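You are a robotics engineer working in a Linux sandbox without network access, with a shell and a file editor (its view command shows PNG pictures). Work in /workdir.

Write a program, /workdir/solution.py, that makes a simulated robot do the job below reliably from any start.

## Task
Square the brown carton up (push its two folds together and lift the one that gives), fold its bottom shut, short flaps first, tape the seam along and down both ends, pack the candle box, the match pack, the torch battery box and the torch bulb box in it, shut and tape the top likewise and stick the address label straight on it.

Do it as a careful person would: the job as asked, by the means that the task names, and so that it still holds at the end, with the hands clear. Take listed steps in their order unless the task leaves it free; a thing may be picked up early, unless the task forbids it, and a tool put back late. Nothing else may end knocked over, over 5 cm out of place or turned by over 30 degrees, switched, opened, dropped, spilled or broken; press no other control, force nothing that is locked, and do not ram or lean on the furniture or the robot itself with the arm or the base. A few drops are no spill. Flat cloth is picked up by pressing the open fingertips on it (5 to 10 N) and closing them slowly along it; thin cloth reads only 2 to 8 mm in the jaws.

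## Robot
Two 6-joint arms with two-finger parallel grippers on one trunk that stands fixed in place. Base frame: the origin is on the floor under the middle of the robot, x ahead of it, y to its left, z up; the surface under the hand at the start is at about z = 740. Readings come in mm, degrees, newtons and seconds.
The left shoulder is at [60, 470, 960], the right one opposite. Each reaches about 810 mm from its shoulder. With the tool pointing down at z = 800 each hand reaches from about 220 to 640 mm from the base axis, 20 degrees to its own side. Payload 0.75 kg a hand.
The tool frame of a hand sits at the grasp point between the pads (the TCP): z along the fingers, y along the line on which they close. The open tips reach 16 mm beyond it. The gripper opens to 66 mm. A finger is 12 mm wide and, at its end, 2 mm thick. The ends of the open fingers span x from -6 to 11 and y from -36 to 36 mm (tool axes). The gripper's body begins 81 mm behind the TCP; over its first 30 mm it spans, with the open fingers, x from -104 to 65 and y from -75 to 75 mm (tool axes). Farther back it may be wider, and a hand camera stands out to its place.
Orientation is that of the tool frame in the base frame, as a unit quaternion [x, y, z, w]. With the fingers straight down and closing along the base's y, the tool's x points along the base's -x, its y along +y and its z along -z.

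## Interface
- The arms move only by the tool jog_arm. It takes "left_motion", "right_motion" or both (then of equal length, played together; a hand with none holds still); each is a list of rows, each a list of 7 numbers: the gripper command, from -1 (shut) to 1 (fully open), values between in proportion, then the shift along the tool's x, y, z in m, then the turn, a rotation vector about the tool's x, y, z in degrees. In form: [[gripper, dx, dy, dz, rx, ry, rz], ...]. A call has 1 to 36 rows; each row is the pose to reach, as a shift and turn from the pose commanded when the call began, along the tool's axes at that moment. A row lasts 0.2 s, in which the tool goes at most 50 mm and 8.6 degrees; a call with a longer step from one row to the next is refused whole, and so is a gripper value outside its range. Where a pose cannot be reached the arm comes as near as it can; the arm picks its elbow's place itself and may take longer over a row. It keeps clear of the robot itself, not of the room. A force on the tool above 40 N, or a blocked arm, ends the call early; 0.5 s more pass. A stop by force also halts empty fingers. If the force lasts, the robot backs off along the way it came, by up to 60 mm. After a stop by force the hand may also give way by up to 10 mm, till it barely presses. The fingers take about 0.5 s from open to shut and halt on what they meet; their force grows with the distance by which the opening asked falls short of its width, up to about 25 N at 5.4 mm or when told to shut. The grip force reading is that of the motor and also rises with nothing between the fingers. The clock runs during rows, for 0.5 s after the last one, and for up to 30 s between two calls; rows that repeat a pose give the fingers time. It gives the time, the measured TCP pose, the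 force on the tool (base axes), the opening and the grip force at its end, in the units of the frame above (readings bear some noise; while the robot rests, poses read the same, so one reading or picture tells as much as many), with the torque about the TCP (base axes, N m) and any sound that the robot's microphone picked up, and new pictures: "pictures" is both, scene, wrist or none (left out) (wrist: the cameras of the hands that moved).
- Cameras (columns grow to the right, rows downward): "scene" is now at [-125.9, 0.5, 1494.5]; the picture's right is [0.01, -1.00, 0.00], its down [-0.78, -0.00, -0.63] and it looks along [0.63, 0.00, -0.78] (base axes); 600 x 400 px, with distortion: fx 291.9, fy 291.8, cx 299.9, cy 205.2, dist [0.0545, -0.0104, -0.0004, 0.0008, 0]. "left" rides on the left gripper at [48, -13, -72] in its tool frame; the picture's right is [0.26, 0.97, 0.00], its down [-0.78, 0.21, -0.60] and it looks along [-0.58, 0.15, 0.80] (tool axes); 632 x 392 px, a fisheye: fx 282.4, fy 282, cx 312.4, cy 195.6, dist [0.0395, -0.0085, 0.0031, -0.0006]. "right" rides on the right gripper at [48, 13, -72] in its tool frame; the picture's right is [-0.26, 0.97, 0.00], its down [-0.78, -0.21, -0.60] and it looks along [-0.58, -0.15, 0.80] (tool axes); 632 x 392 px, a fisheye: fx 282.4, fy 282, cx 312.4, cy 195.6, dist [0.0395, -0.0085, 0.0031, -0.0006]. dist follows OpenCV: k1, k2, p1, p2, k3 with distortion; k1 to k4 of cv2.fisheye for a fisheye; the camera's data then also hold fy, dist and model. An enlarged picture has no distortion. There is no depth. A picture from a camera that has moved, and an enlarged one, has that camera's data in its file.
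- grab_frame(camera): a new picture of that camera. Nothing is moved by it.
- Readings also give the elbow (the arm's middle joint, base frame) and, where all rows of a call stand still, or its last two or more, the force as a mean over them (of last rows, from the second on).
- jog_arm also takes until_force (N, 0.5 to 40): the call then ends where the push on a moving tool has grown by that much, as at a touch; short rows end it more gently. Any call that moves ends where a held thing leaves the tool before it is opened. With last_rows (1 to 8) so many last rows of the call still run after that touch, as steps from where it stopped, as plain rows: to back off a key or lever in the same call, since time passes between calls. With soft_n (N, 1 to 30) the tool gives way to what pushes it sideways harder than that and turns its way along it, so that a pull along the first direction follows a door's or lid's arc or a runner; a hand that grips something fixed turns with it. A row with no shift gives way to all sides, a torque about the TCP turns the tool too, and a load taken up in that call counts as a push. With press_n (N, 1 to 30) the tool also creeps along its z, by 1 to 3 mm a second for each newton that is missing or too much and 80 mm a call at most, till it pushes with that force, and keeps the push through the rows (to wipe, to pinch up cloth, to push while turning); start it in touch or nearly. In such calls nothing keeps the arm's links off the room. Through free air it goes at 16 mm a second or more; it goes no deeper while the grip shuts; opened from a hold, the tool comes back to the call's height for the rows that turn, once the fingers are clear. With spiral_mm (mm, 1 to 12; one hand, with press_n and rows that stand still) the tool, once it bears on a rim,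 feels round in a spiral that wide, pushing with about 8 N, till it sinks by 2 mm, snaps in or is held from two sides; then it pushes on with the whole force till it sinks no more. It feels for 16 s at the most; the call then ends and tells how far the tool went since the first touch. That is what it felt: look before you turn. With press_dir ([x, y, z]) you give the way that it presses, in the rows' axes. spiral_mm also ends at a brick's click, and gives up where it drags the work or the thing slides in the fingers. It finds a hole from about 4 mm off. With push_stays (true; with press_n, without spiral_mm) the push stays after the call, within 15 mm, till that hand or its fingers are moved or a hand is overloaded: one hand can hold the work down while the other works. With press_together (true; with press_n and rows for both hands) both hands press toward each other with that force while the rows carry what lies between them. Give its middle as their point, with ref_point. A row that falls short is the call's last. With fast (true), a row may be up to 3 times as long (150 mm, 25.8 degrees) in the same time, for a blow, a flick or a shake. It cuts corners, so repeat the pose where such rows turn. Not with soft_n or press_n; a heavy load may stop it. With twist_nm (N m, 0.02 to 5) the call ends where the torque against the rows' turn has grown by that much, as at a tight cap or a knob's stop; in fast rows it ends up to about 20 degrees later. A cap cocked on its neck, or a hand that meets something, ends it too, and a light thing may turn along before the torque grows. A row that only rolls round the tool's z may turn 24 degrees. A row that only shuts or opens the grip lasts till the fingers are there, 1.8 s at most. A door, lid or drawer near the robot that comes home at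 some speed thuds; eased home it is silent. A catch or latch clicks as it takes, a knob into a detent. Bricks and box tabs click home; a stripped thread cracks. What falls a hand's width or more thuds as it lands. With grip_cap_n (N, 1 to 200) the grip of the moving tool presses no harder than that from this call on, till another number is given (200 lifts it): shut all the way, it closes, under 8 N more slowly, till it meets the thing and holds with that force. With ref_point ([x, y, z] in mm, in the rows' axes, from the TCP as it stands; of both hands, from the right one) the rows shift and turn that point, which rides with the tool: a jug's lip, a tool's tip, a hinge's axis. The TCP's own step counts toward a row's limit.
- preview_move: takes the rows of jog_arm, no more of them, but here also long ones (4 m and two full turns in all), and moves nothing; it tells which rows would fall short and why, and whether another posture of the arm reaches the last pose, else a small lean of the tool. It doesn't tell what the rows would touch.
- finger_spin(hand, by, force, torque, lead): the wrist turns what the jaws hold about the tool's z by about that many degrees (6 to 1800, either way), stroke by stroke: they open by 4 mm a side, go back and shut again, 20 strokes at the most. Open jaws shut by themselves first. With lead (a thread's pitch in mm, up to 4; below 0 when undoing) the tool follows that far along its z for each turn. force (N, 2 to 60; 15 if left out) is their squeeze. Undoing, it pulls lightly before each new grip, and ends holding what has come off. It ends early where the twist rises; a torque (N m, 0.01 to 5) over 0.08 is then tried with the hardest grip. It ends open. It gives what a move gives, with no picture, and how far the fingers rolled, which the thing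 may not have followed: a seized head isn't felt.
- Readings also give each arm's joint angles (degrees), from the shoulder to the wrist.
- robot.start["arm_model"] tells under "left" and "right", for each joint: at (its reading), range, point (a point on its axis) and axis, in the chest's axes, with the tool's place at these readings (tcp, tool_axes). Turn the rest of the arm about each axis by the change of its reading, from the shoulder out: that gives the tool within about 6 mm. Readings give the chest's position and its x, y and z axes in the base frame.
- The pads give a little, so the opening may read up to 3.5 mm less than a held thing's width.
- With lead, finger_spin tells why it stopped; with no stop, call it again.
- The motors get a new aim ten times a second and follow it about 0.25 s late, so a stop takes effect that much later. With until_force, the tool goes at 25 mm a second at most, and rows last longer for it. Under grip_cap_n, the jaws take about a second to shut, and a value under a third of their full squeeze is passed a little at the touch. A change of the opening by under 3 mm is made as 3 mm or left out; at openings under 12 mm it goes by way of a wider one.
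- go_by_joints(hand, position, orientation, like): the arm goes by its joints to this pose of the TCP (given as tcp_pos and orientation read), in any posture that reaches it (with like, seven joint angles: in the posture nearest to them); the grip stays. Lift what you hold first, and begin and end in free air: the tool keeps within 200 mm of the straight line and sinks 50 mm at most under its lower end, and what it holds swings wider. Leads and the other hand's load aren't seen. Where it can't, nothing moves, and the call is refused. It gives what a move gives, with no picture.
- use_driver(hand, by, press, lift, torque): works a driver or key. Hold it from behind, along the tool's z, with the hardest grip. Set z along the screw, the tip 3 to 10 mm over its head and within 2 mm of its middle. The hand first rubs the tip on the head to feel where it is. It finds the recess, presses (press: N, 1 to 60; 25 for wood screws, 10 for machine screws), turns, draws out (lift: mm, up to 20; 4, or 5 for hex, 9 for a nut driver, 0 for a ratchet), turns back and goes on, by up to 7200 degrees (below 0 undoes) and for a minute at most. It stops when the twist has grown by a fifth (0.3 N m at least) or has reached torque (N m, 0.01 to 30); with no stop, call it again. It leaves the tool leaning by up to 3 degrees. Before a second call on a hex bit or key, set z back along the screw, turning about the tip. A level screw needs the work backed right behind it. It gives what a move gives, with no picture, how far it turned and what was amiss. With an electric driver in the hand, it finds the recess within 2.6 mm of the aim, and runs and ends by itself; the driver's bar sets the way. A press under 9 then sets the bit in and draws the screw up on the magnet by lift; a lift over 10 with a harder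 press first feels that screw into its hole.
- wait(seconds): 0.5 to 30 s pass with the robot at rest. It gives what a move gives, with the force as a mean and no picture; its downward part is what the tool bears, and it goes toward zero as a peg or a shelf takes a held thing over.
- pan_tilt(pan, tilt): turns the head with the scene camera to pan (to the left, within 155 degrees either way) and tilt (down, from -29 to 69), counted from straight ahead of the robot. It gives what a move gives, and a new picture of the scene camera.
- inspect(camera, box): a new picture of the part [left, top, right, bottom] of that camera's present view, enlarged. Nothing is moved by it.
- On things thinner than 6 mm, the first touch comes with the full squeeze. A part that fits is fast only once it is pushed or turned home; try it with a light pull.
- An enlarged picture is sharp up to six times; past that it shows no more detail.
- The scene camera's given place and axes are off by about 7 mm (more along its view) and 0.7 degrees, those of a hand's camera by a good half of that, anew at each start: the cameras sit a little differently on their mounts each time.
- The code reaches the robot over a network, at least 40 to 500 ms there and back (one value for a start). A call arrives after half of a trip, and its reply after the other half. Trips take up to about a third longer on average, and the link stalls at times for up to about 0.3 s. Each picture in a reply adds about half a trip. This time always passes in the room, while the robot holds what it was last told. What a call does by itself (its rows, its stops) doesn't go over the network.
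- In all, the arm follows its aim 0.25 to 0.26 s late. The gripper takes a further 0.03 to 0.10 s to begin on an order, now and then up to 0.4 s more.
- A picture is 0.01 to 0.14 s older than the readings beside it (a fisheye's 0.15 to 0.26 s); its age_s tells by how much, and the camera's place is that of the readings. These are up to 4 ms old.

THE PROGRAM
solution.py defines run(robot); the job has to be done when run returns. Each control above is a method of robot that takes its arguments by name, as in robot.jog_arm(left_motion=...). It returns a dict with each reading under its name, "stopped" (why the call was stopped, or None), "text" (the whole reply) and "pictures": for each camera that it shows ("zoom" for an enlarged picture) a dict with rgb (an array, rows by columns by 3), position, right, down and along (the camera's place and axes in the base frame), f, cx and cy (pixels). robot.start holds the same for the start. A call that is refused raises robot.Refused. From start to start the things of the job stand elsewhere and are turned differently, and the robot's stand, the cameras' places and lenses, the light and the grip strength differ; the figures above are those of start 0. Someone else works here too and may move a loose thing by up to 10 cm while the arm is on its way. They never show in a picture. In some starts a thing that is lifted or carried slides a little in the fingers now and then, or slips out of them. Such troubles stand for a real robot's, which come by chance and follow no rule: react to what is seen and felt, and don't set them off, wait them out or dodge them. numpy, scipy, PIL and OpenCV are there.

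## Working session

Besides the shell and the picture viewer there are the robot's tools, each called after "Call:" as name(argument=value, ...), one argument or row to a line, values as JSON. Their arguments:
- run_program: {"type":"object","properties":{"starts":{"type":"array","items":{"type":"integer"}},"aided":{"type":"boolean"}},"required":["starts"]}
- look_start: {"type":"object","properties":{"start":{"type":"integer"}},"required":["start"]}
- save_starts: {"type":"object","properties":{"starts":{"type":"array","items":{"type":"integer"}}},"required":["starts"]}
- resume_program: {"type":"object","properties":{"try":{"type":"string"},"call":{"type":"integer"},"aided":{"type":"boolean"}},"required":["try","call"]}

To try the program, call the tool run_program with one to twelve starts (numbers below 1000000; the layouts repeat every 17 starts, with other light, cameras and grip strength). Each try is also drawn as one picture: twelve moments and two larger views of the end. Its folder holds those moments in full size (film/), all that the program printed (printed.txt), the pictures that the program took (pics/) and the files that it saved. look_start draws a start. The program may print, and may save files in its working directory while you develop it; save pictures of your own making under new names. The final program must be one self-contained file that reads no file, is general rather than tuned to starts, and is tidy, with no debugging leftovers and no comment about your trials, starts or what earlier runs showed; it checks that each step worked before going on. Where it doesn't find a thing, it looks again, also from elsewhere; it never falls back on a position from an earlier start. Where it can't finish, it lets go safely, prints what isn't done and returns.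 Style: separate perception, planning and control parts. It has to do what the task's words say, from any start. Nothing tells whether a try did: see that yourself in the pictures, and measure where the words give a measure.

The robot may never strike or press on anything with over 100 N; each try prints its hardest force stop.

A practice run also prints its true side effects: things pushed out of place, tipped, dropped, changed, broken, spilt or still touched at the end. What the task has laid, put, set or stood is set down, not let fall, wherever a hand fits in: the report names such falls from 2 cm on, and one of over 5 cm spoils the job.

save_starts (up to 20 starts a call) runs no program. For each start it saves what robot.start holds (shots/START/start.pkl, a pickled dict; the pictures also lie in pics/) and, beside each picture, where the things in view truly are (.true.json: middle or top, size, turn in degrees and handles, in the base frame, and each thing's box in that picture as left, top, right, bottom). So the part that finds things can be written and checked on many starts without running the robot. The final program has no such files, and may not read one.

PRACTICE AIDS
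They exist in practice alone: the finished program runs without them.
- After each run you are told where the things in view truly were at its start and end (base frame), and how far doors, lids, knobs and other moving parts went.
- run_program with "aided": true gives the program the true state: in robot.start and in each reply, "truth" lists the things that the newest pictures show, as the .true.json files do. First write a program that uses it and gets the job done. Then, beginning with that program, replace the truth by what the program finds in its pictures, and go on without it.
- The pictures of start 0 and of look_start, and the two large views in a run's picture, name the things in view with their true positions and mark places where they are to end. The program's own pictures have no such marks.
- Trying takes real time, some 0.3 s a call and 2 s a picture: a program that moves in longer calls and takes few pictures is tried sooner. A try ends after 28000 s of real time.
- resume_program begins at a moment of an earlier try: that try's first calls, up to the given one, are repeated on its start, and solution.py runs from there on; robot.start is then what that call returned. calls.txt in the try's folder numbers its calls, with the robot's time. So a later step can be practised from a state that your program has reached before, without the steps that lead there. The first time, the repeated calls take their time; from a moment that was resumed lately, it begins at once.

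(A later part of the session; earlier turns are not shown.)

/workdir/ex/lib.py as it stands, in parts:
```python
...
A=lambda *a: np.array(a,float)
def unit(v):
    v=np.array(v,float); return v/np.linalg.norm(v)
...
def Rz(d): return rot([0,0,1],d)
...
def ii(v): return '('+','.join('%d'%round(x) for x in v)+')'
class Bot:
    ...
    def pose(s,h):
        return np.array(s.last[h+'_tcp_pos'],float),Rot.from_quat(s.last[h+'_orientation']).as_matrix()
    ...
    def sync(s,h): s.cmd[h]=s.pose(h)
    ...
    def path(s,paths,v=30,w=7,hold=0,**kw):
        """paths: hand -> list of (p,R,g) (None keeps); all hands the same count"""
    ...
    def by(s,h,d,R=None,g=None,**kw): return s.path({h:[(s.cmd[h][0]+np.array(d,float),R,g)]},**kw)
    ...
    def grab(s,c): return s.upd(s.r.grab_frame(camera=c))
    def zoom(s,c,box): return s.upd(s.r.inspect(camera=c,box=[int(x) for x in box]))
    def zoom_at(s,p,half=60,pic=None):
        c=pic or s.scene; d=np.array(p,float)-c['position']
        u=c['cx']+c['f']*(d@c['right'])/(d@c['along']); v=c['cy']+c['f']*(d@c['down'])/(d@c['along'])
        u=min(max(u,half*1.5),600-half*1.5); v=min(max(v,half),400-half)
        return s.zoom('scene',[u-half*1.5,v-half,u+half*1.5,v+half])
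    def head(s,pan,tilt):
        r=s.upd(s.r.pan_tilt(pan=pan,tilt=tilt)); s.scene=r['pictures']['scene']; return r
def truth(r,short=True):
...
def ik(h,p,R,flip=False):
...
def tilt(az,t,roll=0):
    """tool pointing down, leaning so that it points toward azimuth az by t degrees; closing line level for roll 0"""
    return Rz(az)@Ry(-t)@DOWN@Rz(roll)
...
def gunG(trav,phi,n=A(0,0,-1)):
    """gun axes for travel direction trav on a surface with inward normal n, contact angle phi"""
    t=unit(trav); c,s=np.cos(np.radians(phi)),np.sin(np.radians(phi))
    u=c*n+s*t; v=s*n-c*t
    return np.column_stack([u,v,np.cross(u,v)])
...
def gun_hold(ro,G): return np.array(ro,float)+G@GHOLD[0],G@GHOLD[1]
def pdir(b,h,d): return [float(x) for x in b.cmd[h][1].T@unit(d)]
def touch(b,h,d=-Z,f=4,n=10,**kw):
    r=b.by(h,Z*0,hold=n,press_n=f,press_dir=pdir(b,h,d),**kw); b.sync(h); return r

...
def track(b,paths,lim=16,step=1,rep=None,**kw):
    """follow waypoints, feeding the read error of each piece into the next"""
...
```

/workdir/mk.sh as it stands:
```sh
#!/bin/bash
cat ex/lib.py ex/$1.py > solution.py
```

View /workdir/m.png

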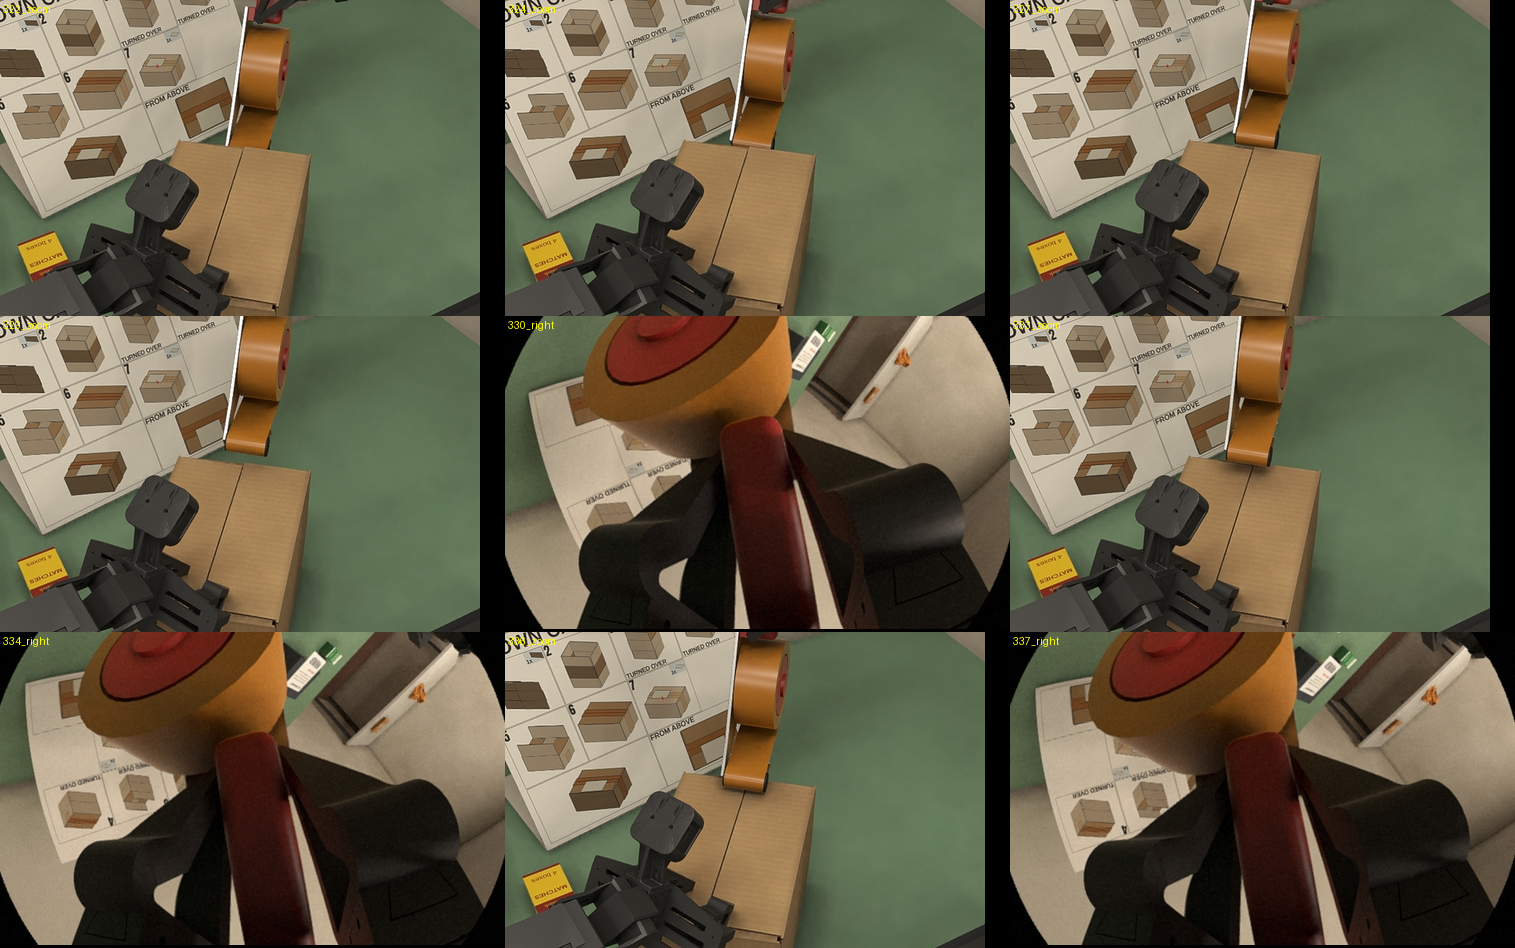

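```bash
cd /workdir
python3 mont.py 043 3 0.8 320 323 327 332 339 344
```

```text
runs/043_start7 (1440, 632) 6
```

View /workdir/m.png

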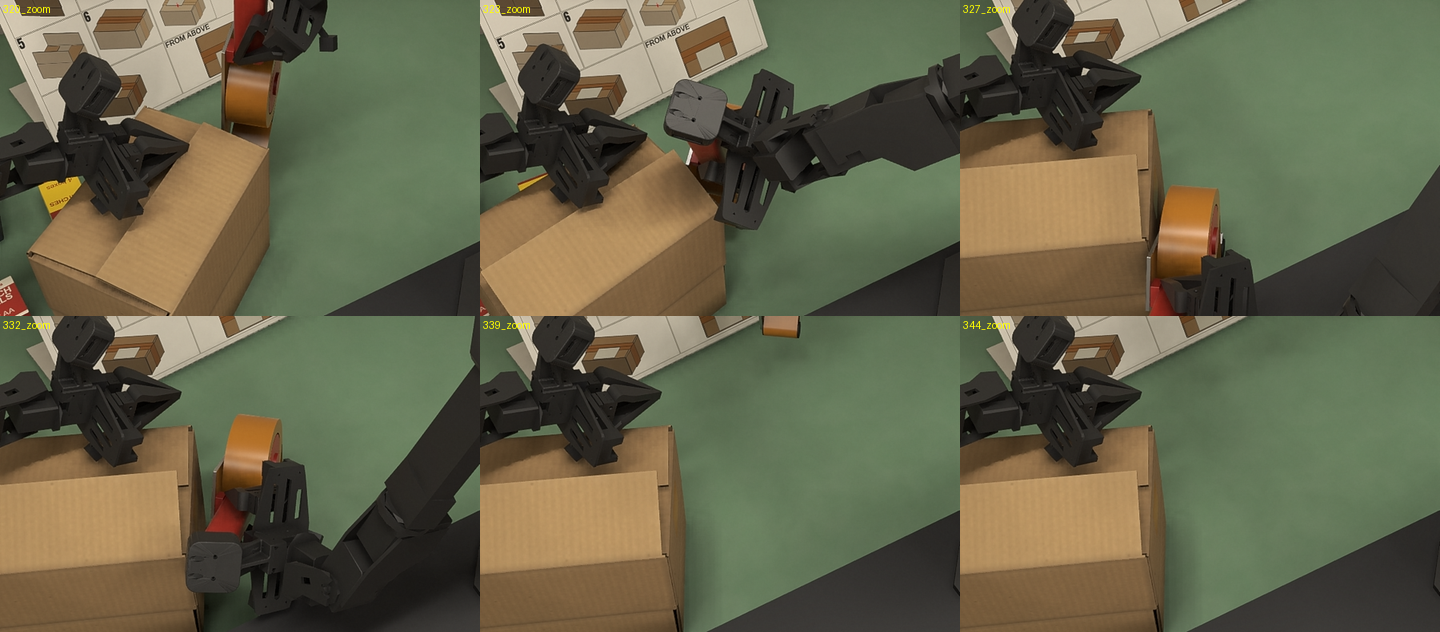

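```bash
cd /workdir; grep -h -i "gun" runs/019*/printed.txt | cut -c1-220 | tail -8; grep -h -i "gun" runs/041*/printed.txt | sed 's/.*gun/gun/' | tail -8
cat > t3.py <<'E'
exec(open('ex/lib.py').read())
GHOLD=(A(-180,32,-3),tilt(0,48,180))
m=A(357,-247,924); t=Rz(141)[:,0]
for al in (20,30,40,50,60,70,80,90):
    p,R=gun_hold(m-t*131-Z*55,gunG(t,al)); print(al,ii(p),ii(R[:,2]*100),ik('right',p,R),ik('right',p,R,True))
E
python3 t3.py; ls runs/008*/pics runs/009*/pics | grep png | tr '\n' ' '
```

```text
   TRUTH carton [440, -270, 742] y-90 t0; bw=178; lbf=0; lw=2; gun [495, -315, 884] y169 t90
   TRUTH carton [440, -270, 742] y-90 t0; bw=178; lw=2; gun [497, -405, 902] y168 t91
gun [427, -619, 888] y-3 t26
gun [538, -404, 1102] y80 t92
gun [509, -368, 1101] y93 t91
gun [467, -342, 1093] y83 t91
gun [466, -342, 1077] y72 t92
gun [428, -311, 1077] y58 t92
gun [419, -307, 1103] y110 t91
20 (532,-385,1027) (22,68,-70) [ -6.7  15.5  87.3  47.2  72.9 -62.9] [  -6.7   15.5   87.3 -132.8  -72.9  117.1]
30 (552,-401,1009) (13,75,-64) [-10.   25.1  78.3  50.7  81.5 -59.5] [ -10.    25.1   78.3 -129.3  -81.5  120.5]
40 (570,-415,986) (5,82,-57) [-12.3  34.9  69.1  54.3  89.2 -55. ] [ -12.3   34.9   69.1 -125.7  -89.2  125. ]
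50 (584,-427,960) (-2,88,-48) [-14.1  44.9  59.6  58.4  96.2 -49.5] [ -14.1   44.9   59.6 -121.6  -96.2  130.5]
60 (594,-435,931) (-8,93,-37) [-15.3  55.2  49.7  63.2 102.3 -42.9] [ -15.3   55.2   49.7 -116.8 -102.3  137.1]
70 (601,-440,900) (-12,96,-25) [-16.   65.7  39.3  68.8 107.6 -35.1] [ -16.    65.7   39.3 -111.2 -107.6  144.9]
80 (603,-442,869) (-15,98,-13) [-16.4  77.2  27.2  75.8 111.9 -25.5] [ -16.4   77.2   27.2 -104.2 -111.9  154.5]
90 (601,-440,837) (-16,99,0) None None
000_left.png 000_right.png 000_scene.png 002_scene.png 004_right.png 007_zoom.png 009_zoom.png 010_right.png 012_zoom.png 016_zoom.png 018_zoom.png 021_zoom.png 000_left.png 000_right.png 000_scene.png 002_scene.png 009_zoom.png 013_zoom.png 023_zoom.png 025_zoom.png 028_zoom.png 030_zoom.png 
```

```bash
cd /workdir; python3 - <<'E'
from PIL import Image
import glob
a=Image.open('runs/008_start0/pics/004_right.png') if glob.glob('runs/008_start0') else Image.open(glob.glob('runs/008*/pics/004_right.png')[0])
d=glob.glob('runs/008*')[0]; e=glob.glob('runs/009*')[0]
ims=[Image.open(d+'/pics/'+n).convert('RGB') for n in ('004_right.png','007_zoom.png','009_zoom.png')]+[Image.open(e+'/pics/'+n).convert('RGB') for n in ('009_zoom.png','023_zoom.png','025_zoom.png')]
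M=Image.new('RGB',(1800,800))
for i,m in enumerate(ims): M.paste(m.resize((600,400)),(i%3*600,i//3*400))
M.save('m.png')
E
```

```text
(no output)
```

View /workdir/m.png

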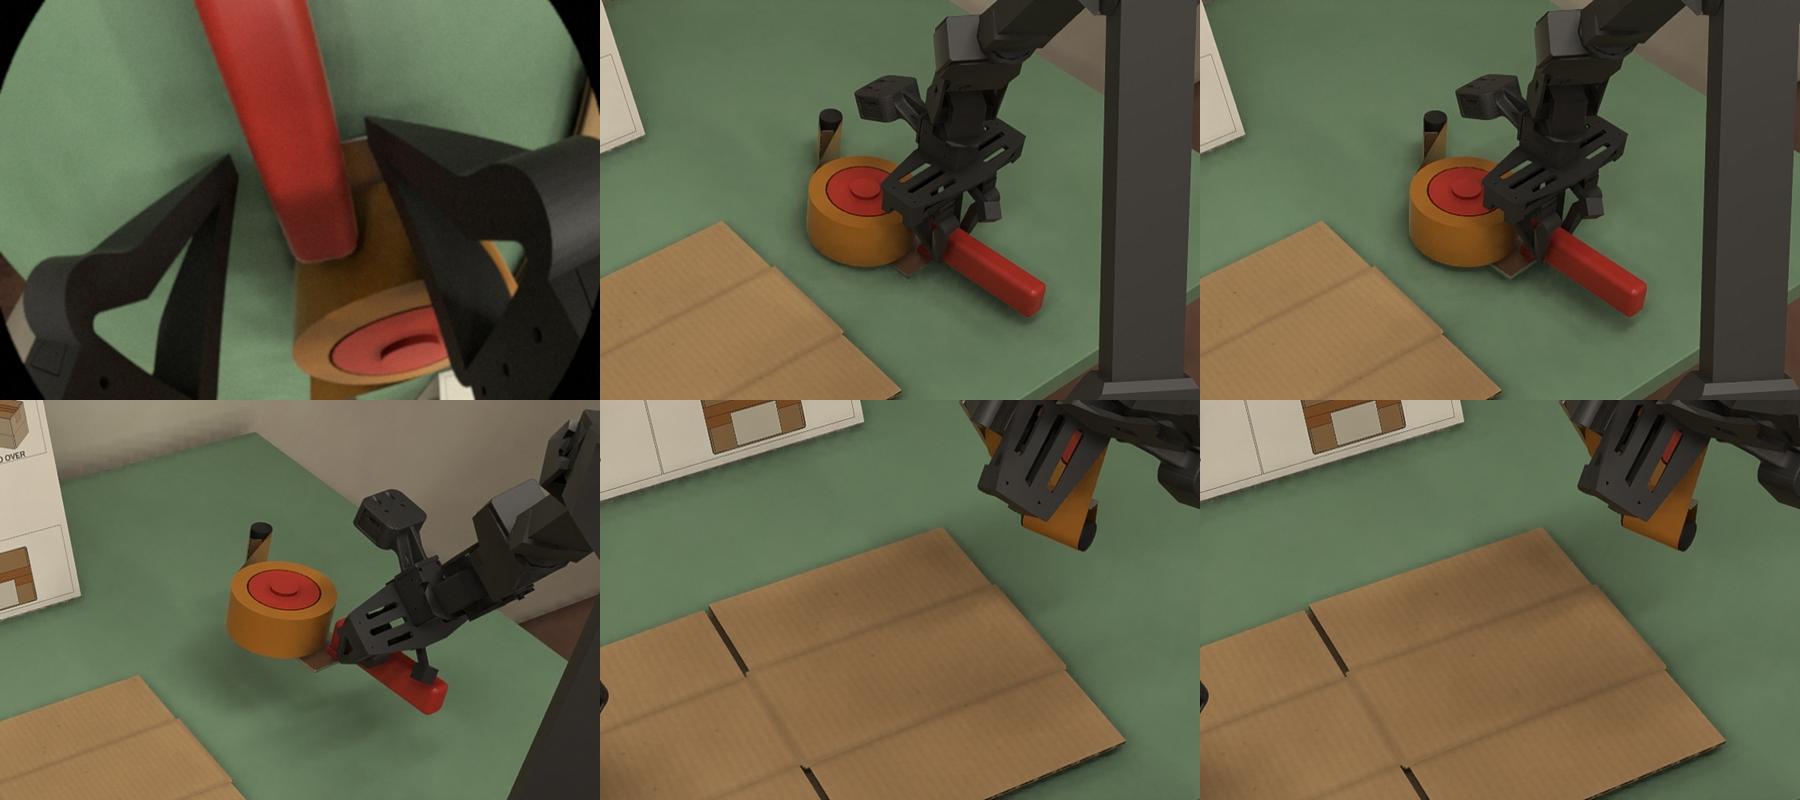

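```bash
cd /workdir; cat > ex/e19.py <<'E'
def run(robot):
    global GHOLD
    GHOLD=(A(-180,32,-3),tilt(0,48,180))
    b=Bot(robot); m=A(357,-247,924); h='right'; t=Rz(141)[:,0]; e2=Rz(51)[:,0]; b.g[h]=-1; b.g['left']=0.5
    b.head(-27,45); look=lambda p=m,k=62: truth(b.zoom_at(p,k))
    def roller():
        p,R=b.pose(h); return p-R@GHOLD[1].T@GHOLD[0]
    def rep(tag,end=''):
        d=roller()-m; print(tag,'s=%.1f z=%.1f y=%.1f'%(d@t,d[2],d@e2),ii(b.last[h+'_force']),'w',b.last[h+'_width'],b.last['stopped'] or '',b.last.get('sound') or '',end=end)
    P=lambda s,z,al: gun_hold(m+t*s+Z*z,Rz(3)@gunG(t,al))
    b.cmd[h]=P(-190,38,0)
    for al,L in ((62,5),(62,12),(30,12)):
        track(b,{h:[P(-175,10,al),P(-165,-50,al),P(-152,-50,al)]},v=15,w=4); rep('near','\n')
        s0=roller()@t; lag=0
        for i in range(20):
            b.by(h,t*3); s=roller()@t; lag=max(0,lag+2.7-(s-s0)); s0=s
            if lag>L and i>2: break
        rep('c%d lag %.1f'%(i,lag)); look(m-t*100)
        b.by(h,Z*30,v=5); rep('up'); look(m-t*100)
        b.by(h,Z*60,v=5); rep('up'); look(m-t*100)
E
./mk.sh e19
```

```text
(no output)
```

Call:
resume_program(
  try="041_start7",
  call=250,
  aided=true,
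)

```text
start 7: the program ran to its end; ended at 576 s after 73 calls; force stops 0; side effects: gp carton back bottom is still touched; gp carton front bottom is still touched; gp gun is still touched; picture: runs/045_start7/film.png
truly, at the start (base frame, mm): brown carton middle [330.0, -265.0, 742.0], turned -90.0 degrees; candle box middle [289.0, 45.0, 758.0], turned -2.0 degrees; brown carton inside top [285.0, -265.0, 823.0], turned -90.0 degrees; match pack middle [525.0, -58.0, 755.0], turned 92.0 degrees; torch battery box middle [397.0, 58.0, 755.0], turned -83.0 degrees; torch bulb box middle [463.0, 220.0, 757.0], turned -5.0 degrees; address label middle [541.0, 89.0, 815.0], turned -95.0 degrees; brown carton left wall middle [330.0, -230.0, 748.0], turned to 2.0 degrees (shut 90.0, open 0.0); brown carton left top flap middle [417.0, -231.0, 748.0], turned to 0.0 degrees (shut 90.0, open 0.0); brown carton left bottom flap middle [243.0, -230.0, 748.0], turned to 0.0 degrees (shut 90.0, open 0.0); brown carton front top flap middle [421.0, -266.0, 742.0], turned to 0.0 degrees (shut 90.0, open 0.0); brown carton front bottom flap middle [238.0, -265.0, 742.0], turned to 0.0 degrees (shut 90.0, open 0.0); label feeder middle [566.0, 87.0, 777.0], turned -95.0 degrees; brown carton back wall middle [328.0, -425.0, 751.0], turned to 178.0 degrees (shut 90.0, open 0.0); brown carton back top flap middle [420.0, -426.0, 751.0], turned to 0.0 degrees (shut 90.0, open 0.0); brown carton back bottom flap middle [237.0, -425.0, 751.0], turned to 0.0 degrees (shut 90.0, open 0.0)
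truly, at the end (base frame, mm): brown carton middle [275.0, -291.0, 871.0], turned -40.0 degrees; candle box middle [287.0, 50.0, 758.0], turned -1.0 degrees; brown carton inside top [327.0, -228.0, 916.0], turned -40.0 degrees; match pack middle [525.0, -58.0, 755.0], turned 92.0 degrees; torch battery box middle [397.0, 58.0, 755.0], turned -83.0 degrees; torch bulb box middle [463.0, 220.0, 757.0], turned -5.0 degrees; address label middle [541.0, 89.0, 815.0], turned -95.0 degrees; brown carton left bottom flap middle [267.0, -176.0, 918.0], turned to 90.0 degrees (shut 90.0, open 0.0); brown carton back bottom flap middle [349.0, -193.0, 922.0], turned to 90.1 degrees (shut 90.0, open 0.0); red tape gun middle [517.0, -372.0, 1057.0], turned 143.0 degrees; brown carton front bottom flap middle [301.0, -260.0, 922.0], turned to 90.3 degrees (shut 90.0, open 0.0); brown carton left wall middle [235.0, -151.0, 871.0], turned to 92.2 degrees (shut 90.0, open 0.0); brown carton back wall middle [375.0, -162.0, 871.0], turned to 87.8 degrees (shut 90.0, open 0.0); brown carton right bottom flap middle [382.0, -276.0, 918.0], turned to 90.0 degrees (shut 90.0, open 0.0); brown carton left top flap middle [236.0, -152.0, 784.0], turned to 0.7 degrees (shut 90.0, open 0.0); brown carton right wall middle [414.0, -301.0, 871.0], turned to 92.2 degrees (shut 90.0, open 0.0)
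truly, parts that move: brown carton left wall turns from 90 (shut) to 0 (open) degrees: 2 at the start, 2 to 92.3 on the way, 92.2 at the end; brown carton left top flap turns from 90 (shut) to 0 (open) degrees: 0 at the start, 0 to 0.7 on the way, 0.7 at the end; brown carton left bottom flap turns from 90 (shut) to 0 (open) degrees: 0 at the start, 0 to 90 on the way, 90 at the end; brown carton front top flap turns from 90 (shut) to 0 (open) degrees: 0 at the start, 0 to 1.9 on the way, 1.7 at the end; brown carton front bottom flap turns from 90 (shut) to 0 (open) degrees: 0 at the start, 0 to 90.3 on the way, 90.3 at the end; brown carton back wall turns from 90 (shut) to 0 (open) degrees: 178 at the start, 87.7 to 178 on the way, 87.8 at the end; brown carton back top flap turns from 90 (shut) to 0 (open) degrees: 0 at the start, -1.4 to 0 on the way, -1.4 at the end; brown carton back bottom flap turns from 90 (shut) to 0 (open) degrees: 0 at the start, 0 to 90.3 on the way, 90.1 at the end
hort by 5.0 mm and 1.0 degrees)']
WARN margin right -99 0 6 None
SHORT ['right hand out of reach, approached as far as the arm can: row 2 (row 2: the arm is stretched; short by 14.0 mm and 2.0 degrees)']
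WARN margin right -99 3 5 None
near s=-154.6 z=-42.0 y=-1.3 (-5,2,2) w 21.8  
WARN margin right -3 0 1 [-15.   71.2  18.8  67.9 111.8 -28.2]
c7 lag 6.3 s=-132.9 z=-62.4 y=-4.2 (28,-10,-8) w 21.8     TRUTH carton [303, -312, 872] y-40 t90; bbf=90; bw=87; fbf=90; lbf=90; ltf=0; lw=92; rbf=90; rw=92; gun [571, -421, 880] y141 t91
up s=-131.8 z=-35.8 y=-5.7 (4,-2,-10) w 21.8     TRUTH carton [302, -311, 872] y-40 t90; bbf=90; bw=87; fbf=90; lbf=90; ltf=0; lw=92; rbf=90; rw=92; gun [570, -421, 905] y142 t91
up s=-127.4 z=26.0 y=-2.5 (2,0,-10) w 21.8     TRUTH carton [303, -312, 871] y-40 t90; bbf=90; bw=87; fbf=90; ftf=1; lbf=90; ltf=0; lw=92; rbf=90; gun [570, -414, 964] y143 t90
WARN margin right -99 0 4 None
SHORT ['right hand out of reach, approached as far as the arm can: row 2 (row 2: the arm is stretched; short by 12.0 mm and 0.0 degrees)']
WARN margin right -99 0 7 None
SHORT ['right hand out of reach, approached as far as the arm can: row 2 (row 2: the arm is stretched; short by 7.0 mm and 0.0 degrees)']
WARN margin right -99 3 5 None
near s=-149.8 z=-47.6 y=-1.0 (-18,5,1) w 21.8  
WARN margin right -3 0 1 [-15.   71.2  18.8  67.9 111.8 -28.2]
c19 lag 7.1 s=-99.1 z=-61.4 y=-3.7 (21,-8,-9) w 21.8     TRUTH carton [276, -292, 871] y-40 t90; bbf=90; bw=87; fbf=90; lbf=90; ltf=0; lw=92; rbf=90; rw=92; gun [544, -400, 880] y142 t91
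up s=-97.2 z=-40.5 y=-6.7 (6,-3,-11) w 22.0     TRUTH carton [275, -291, 871] y-40 t90; bbf=90; bw=87; fbf=90; lbf=90; ltf=0; lw=92; rbf=90; rw=92; gun [542, -401, 903] y142 t91
up s=-90.7 z=25.0 y=-2.9 (3,-1,-10) w 22.0     TRUTH carton [275, -291, 871] y-40 t90; bbf=90; bw=87; fbf=90; lbf=90; ltf=0; lw=92; rbf=90; rw=92; gun [541, -393, 963] y143 t89
near s=-148.4 z=-45.3 y=0.1 (20,-3,-4) w 22.0  
c19 lag 5.0 s=-94.0 z=-45.8 y=-4.3 (16,-4,-4) w 21.8     TRUTH carton [275, -291, 871] y-40 t90; bbf=90; bw=87; fbf=90; lbf=90; ltf=0; lw=92; rbf=90; rw=92; gun [517, -375, 971] y142 t91
up s=-93.8 z=-19.3 y=-4.4 (5,0,-10) w 21.8     TRUTH carton [275, -291, 871] y-40 t90; bbf=90; bw=87; fbf=90; lbf=90; ltf=0; lw=92; rbf=90; rw=92; gun [517, -375, 997] y142 t91
up s=-90.1 z=43.2 y=-1.7 (1,1,-9) w 21.8     TRUTH carton [275, -291, 871] y-40 t90; bbf=90; bw=87; fbf=90; lbf=90; ltf=0; lw=92; rbf=90; rw=92; gun [517, -372, 1057] y143 t90
```

```bash
cd /workdir; python3 mont.py last 3 0.8 $(ls runs/045*/pics | grep png | tail -9 | cut -c1-3 | sed 's/^0*//')
```

```text
runs/045_start7 (1440, 948) 9
```

View /workdir/m.png

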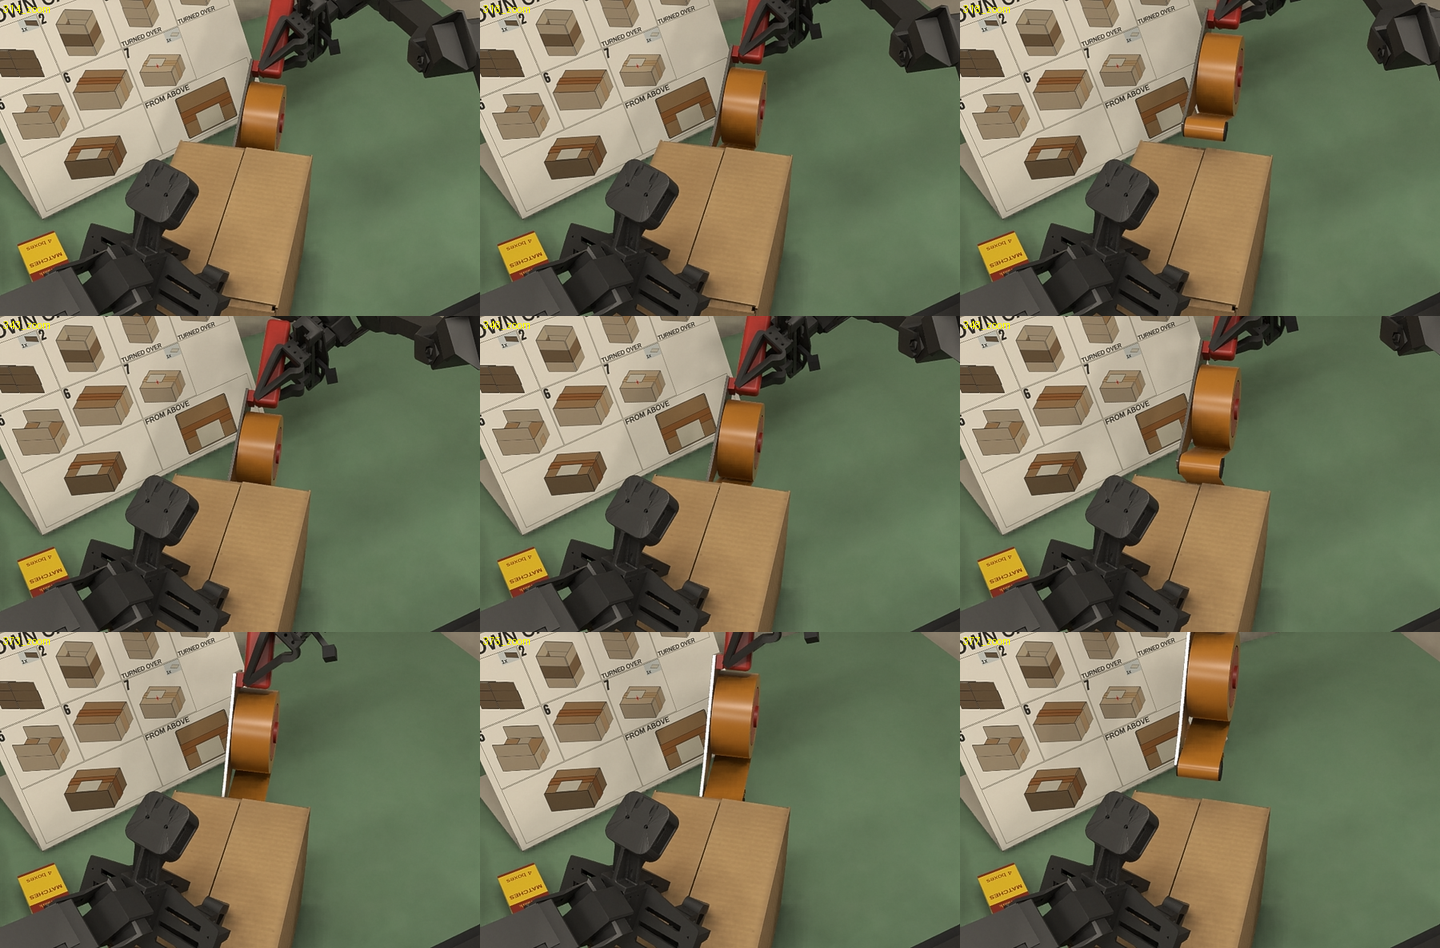

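```bash
cd /workdir; python3 - <<'E'
from PIL import Image
import glob
f=sorted(glob.glob('runs/045*/pics/*zoom.png'))
M=Image.new('RGB',(1500,600))
for i,n in enumerate((f[-7],f[-4],f[-1])):
    a=Image.open(n).convert('RGB'); print(a.size); M.paste(a.crop((230,90,380,270)).resize((500,600),Image.LANCZOS),(i*500,0))
M.save('m.png')
E
```

```text
(600, 396)
(600, 396)
(600, 396)
```

View /workdir/m.png

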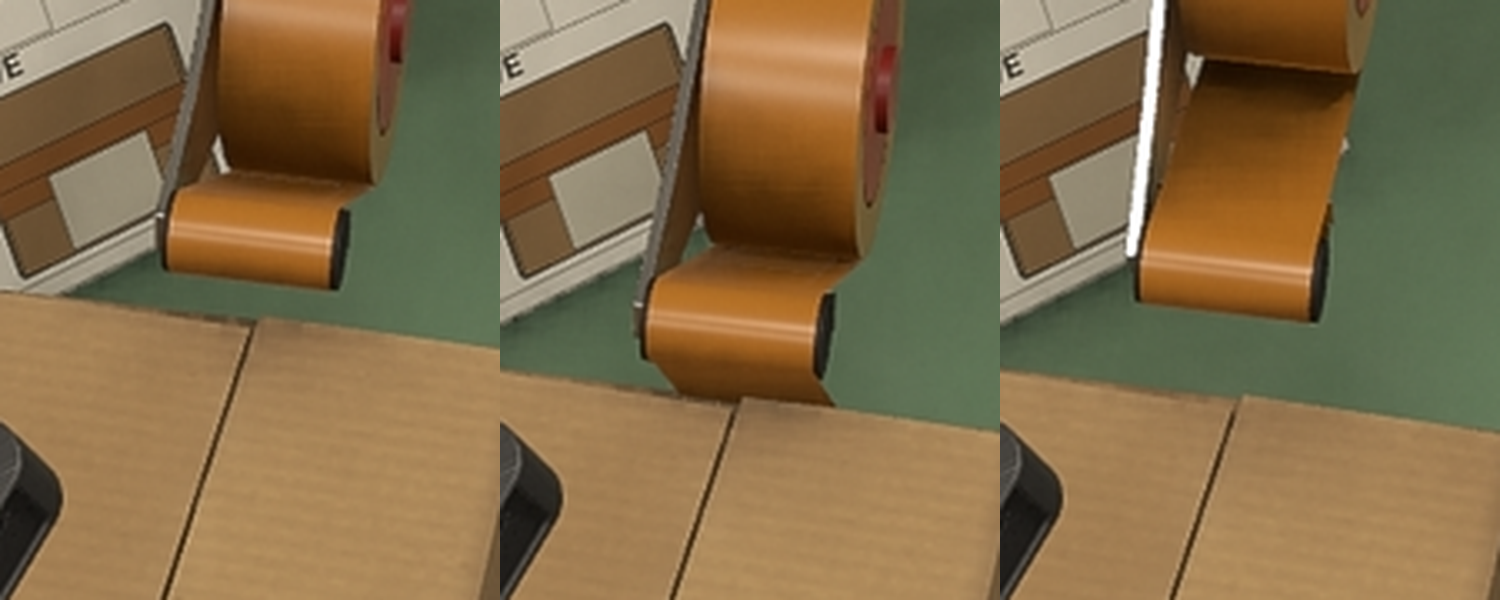

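```bash
cd /workdir
ls runs/045*/film; python3 - <<'E'
from PIL import Image
import glob
a=Image.open(glob.glob('runs/045*/film.png')[0]); print(a.size); w,h=a.size
a.crop((0,int(h*0.55),w,h)).save('m.png')
E
```

```text
00_480s.png
01_480s.png
02_482s.png
03_482s.png
04_509s.png
05_509s.png
06_536s.png
07_536s.png
08_565s.png
09_565s.png
10_576s.png
11_576s.png
(1280, 1000)
```

View /workdir/m.png

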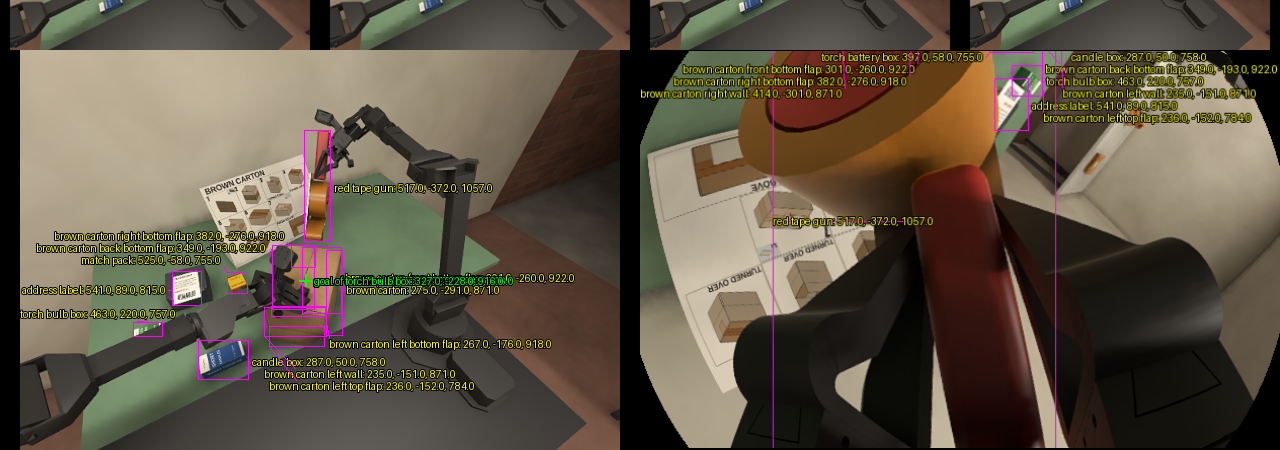

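```bash
cd /workdir; cat > ex/e20.py <<'E'
def run(robot):
    global GHOLD
    GHOLD=(A(-180,32,-3),tilt(0,48,180))
    b=Bot(robot); m=A(357,-247,924); h='right'; t=Rz(141)[:,0]; e2=Rz(51)[:,0]; b.g[h]=-1; b.g['left']=0.5
    b.head(-27,45); look=lambda p=m,k=62: truth(b.zoom_at(p,k))
    def roller():
        p,R=b.pose(h); return p-R@GHOLD[1].T@GHOLD[0]
    def rep(tag,end=''):
        d=roller()-m; print(tag,'s=%.1f z=%.1f y=%.1f'%(d@t,d[2],d@e2),ii(b.last[h+'_force']),'w',b.last[h+'_width'],b.last['stopped'] or '',b.last.get('sound') or '',end=end)
    P=lambda s,z,al: gun_hold(m+t*s+Z*z,Rz(2)@gunG(t,al))
    def slide(W,d,f,v=3):
        d=unit(d); off=d*((roller()-(m+t*W[0][0]+Z*W[0][1]))@d)
        b.sync(h)
        return b.path({h:[(P(*w)[0]+off,P(*w)[1]) for w in W[1:]]},v=v,w=2,hold=2,press_n=f,press_dir=pdir(b,h,d))
    b.cmd[h]=P(-190,38,0)
    track(b,{h:[P(-130,35,10),P(-100,22,10)]},v=15,w=4); touch(b,h,f=4); rep('top','\n')
    slide([(-100,12,10),(-40,12,0)],-Z,4,v=4); rep('top','\n')
    b.sync('left'); b.by('left',Z*60+t*30); b.by('left',A(0,250,40))
    slide([(-40,12,0),(40,12,-15)],-Z,4,v=4); rep('top'); look()
    slide([(40,12,-15),(115,12,-30)],-Z,4,v=4); rep('top'); look(m+t*80)
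    b.sync(h); track(b,{h:[P(130,16,-35),P(140,5,-42),P(140,-20,-50),P(138,-55,-55)]},v=5,w=3); rep('down'); look(m+t*110,45); b.grab('left')
    for w in ((138,-58,-45),(140,-62,-35),(144,-66,-25),(150,-70,-15)):
        track(b,{h:[P(*w)]},v=5,w=3); rep('tilt'); look(m+t*110,45)
    track(b,{h:[P(185,-60,-15),P(185,40,-15)]},v=8,w=3); rep('away'); look(m+t*110,45)
    track(b,{h:[P(100,70,-10),P(-100,70,0)]},v=15,w=3); rep('away'); look(m+t*110,45); look()
E
./mk.sh e20
```

```text
(no output)
```

Call:
resume_program(
  try="041_start7",
  call=250,
  aided=true,
)

```text
start 7: the program ran to its end; ended at 553 s after 32 calls; force stops 0; side effects: gp gun is still touched; picture: runs/046_start7/film.png
truly, at the start (base frame, mm): brown carton middle [330.0, -265.0, 742.0], turned -90.0 degrees; candle box middle [289.0, 45.0, 758.0], turned -2.0 degrees; brown carton inside top [285.0, -265.0, 823.0], turned -90.0 degrees; match pack middle [525.0, -58.0, 755.0], turned 92.0 degrees; torch battery box middle [397.0, 58.0, 755.0], turned -83.0 degrees; torch bulb box middle [463.0, 220.0, 757.0], turned -5.0 degrees; address label middle [541.0, 89.0, 815.0], turned -95.0 degrees; brown carton left wall middle [330.0, -230.0, 748.0], turned to 2.0 degrees (shut 90.0, open 0.0); brown carton left top flap middle [417.0, -231.0, 748.0], turned to 0.0 degrees (shut 90.0, open 0.0); brown carton left bottom flap middle [243.0, -230.0, 748.0], turned to 0.0 degrees (shut 90.0, open 0.0); brown carton front top flap middle [421.0, -266.0, 742.0], turned to 0.0 degrees (shut 90.0, open 0.0); brown carton front bottom flap middle [238.0, -265.0, 742.0], turned to 0.0 degrees (shut 90.0, open 0.0); label feeder middle [566.0, 87.0, 777.0], turned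 -95.0 degrees; brown carton back wall middle [328.0, -425.0, 751.0], turned to 178.0 degrees (shut 90.0, open 0.0); brown carton back top flap middle [420.0, -426.0, 751.0], turned to 0.0 degrees (shut 90.0, open 0.0); brown carton back bottom flap middle [237.0, -425.0, 751.0], turned to 0.0 degrees (shut 90.0, open 0.0)
truly, at the end (base frame, mm): brown carton middle [326.0, -325.0, 871.0], turned -40.0 degrees; candle box middle [287.0, 50.0, 758.0], turned -1.0 degrees; brown carton inside top [378.0, -262.0, 916.0], turned -40.0 degrees; match pack middle [525.0, -58.0, 755.0], turned 92.0 degrees; torch battery box middle [397.0, 58.0, 755.0], turned -83.0 degrees; torch bulb box middle [463.0, 220.0, 757.0], turned -5.0 degrees; address label middle [541.0, 89.0, 815.0], turned -95.0 degrees; red tape gun middle [465.0, -347.0, 1117.0], turned 140.0 degrees; brown carton right bottom flap middle [433.0, -309.0, 918.0], turned to 90.0 degrees (shut 90.0, open 0.0); brown carton front bottom flap middle [352.0, -293.0, 922.0], turned to 90.3 degrees (shut 90.0, open 0.0); brown carton back bottom flap middle [399.0, -226.0, 922.0], turned to 90.1 degrees (shut 90.0, open 0.0); brown carton left bottom flap middle [318.0, -210.0, 918.0], turned to 90.0 degrees (shut 90.0, open 0.0); brown carton left wall middle [285.0, -185.0, 871.0], turned to 92.2 degrees (shut 90.0, open 0.0); brown carton back wall middle [425.0, -194.0, 871.0], turned to 87.8 degrees (shut 90.0, open 0.0); brown carton left top flap middle [286.0, -185.0, 784.0], turned to 0.7 degrees (shut 90.0, open 0.0); label feeder middle [566.0, 87.0, 777.0], turned -95.0 degrees
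truly, parts that move: brown carton left wall turns from 90 (shut) to 0 (open) degrees: 2 at the start, 2 to 92.3 on the way, 92.2 at the end; brown carton left top flap turns from 90 (shut) to 0 (open) degrees: 0 at the start, 0 to 0.7 on the way, 0.7 at the end; brown carton left bottom flap turns from 90 (shut) to 0 (open) degrees: 0 at the start, 0 to 90 on the way, 90 at the end; brown carton front top flap turns from 90 (shut) to 0 (open) degrees: 0 at the start, 0 to 0.4 on the way, 0.4 at the end; brown carton front bottom flap turns from 90 (shut) to 0 (open) degrees: 0 at the start, 0 to 90.3 on the way, 90.3 at the end; brown carton back wall turns from 90 (shut) to 0 (open) degrees: 178 at the start, 87.7 to 178 on the way, 87.8 at the end; brown carton back top flap turns from 90 (shut) to 0 (open) degrees: 0 at the start, -1.4 to 0.1 on the way, 0.1 at the end; brown carton back bottom flap turns from 90 (shut) to 0 (open) degrees: 0 at the start, 0 to 90.2 on the way, 90.1 at the end
top s=-94.9 z=12.6 y=8.0 (12,0,5) w 21.8  
top s=-44.4 z=12.0 y=0.3 (8,1,5) w 21.8  
top s=36.1 z=9.3 y=-0.1 (5,4,8) w 21.8     TRUTH carton [306, -311, 871] y-39 t90; bbf=90; bw=87; fbf=90; lbf=90; ltf=0; lw=92; rbf=90; rw=92; gun [336, -232, 1086] y-31 t92
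top s=101.6 z=-5.8 y=1.8 (1,0,9) w 22.8     TRUTH carton [306, -310, 871] y-39 t90; bbf=90; bw=87; fbf=90; lbf=90; ltf=0; lw=92; rbf=90; rw=92; gun [254, -162, 1076] y-34 t91
down s=149.2 z=-62.5 y=-3.5 (0,0,0) w 21.8     TRUTH carton [306, -310, 871] y-39 t90; bbf=90; bw=87; fbf=90; ftf=0; lbf=90; ltf=0; lw=92; rbf=90; gun [177, -103, 996] y-35 t93
tilt s=147.3 z=-70.6 y=-5.8 (-3,11,-6) w 21.8     TRUTH carton [306, -310, 871] y-39 t90; bbf=90; btf=0; bw=87; fbf=90; lbf=90; ltf=0; lw=92; rbf=90; gun [195, -119, 999] y-35 t92
tilt s=146.9 z=-64.9 y=-7.3 (-1,10,-3) w 21.8     TRUTH carton [306, -310, 871] y-39 t90; bbf=90; btf=0; bw=87; fbf=90; lbf=90; ltf=0; lw=92; rbf=90; gun [215, -137, 1012] y-35 t92
tilt s=153.1 z=-68.6 y=-4.4 (0,11,-3) w 21.8     TRUTH carton [311, -313, 871] y-39 t90; bbf=90; btf=0; bw=87; fbf=90; lbf=90; ltf=0; lw=92; rbf=90; gun [233, -148, 1011] y-34 t92
tilt s=158.6 z=-70.3 y=-3.4 (1,10,-1) w 21.8     TRUTH carton [326, -325, 871] y-40 t90; bbf=90; btf=0; bw=87; fbf=90; lbf=90; ltf=0; lw=92; rbf=90; gun [250, -161, 1006] y-32 t91
away s=192.4 z=35.8 y=-1.6 (-1,-5,-10) w 21.8     TRUTH carton [326, -325, 871] y-40 t90; bbf=90; bw=87; fbf=90; lbf=90; ltf=0; lw=92; rbf=90; gun [225, -140, 1113] y-33 t91
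away s=-89.2 z=55.5 y=-10.7 (-9,0,-11) w 21.8     TRUTH carton [326, -325, 871] y-40 t90; bbf=90; bw=87; fbf=90; lbf=90; ltf=0; lw=92; rbf=90; rw=92; gun [465, -347, 1117] y140 t90
   TRUTH carton [326, -325, 871] y-40 t90; bbf=90; bw=87; fbf=90; lbf=90; ltf=0; lw=92; rbf=90; rw=92; gun [465, -347, 1117] y140 t90
```

```bash
cd /workdir; python3 mont.py last 4 0.75 $(ls runs/046*/pics | grep png | tail -11 | cut -c1-3 | sed 's/^0*//')
```

```text
runs/046_start7 (1896, 891) 11
```

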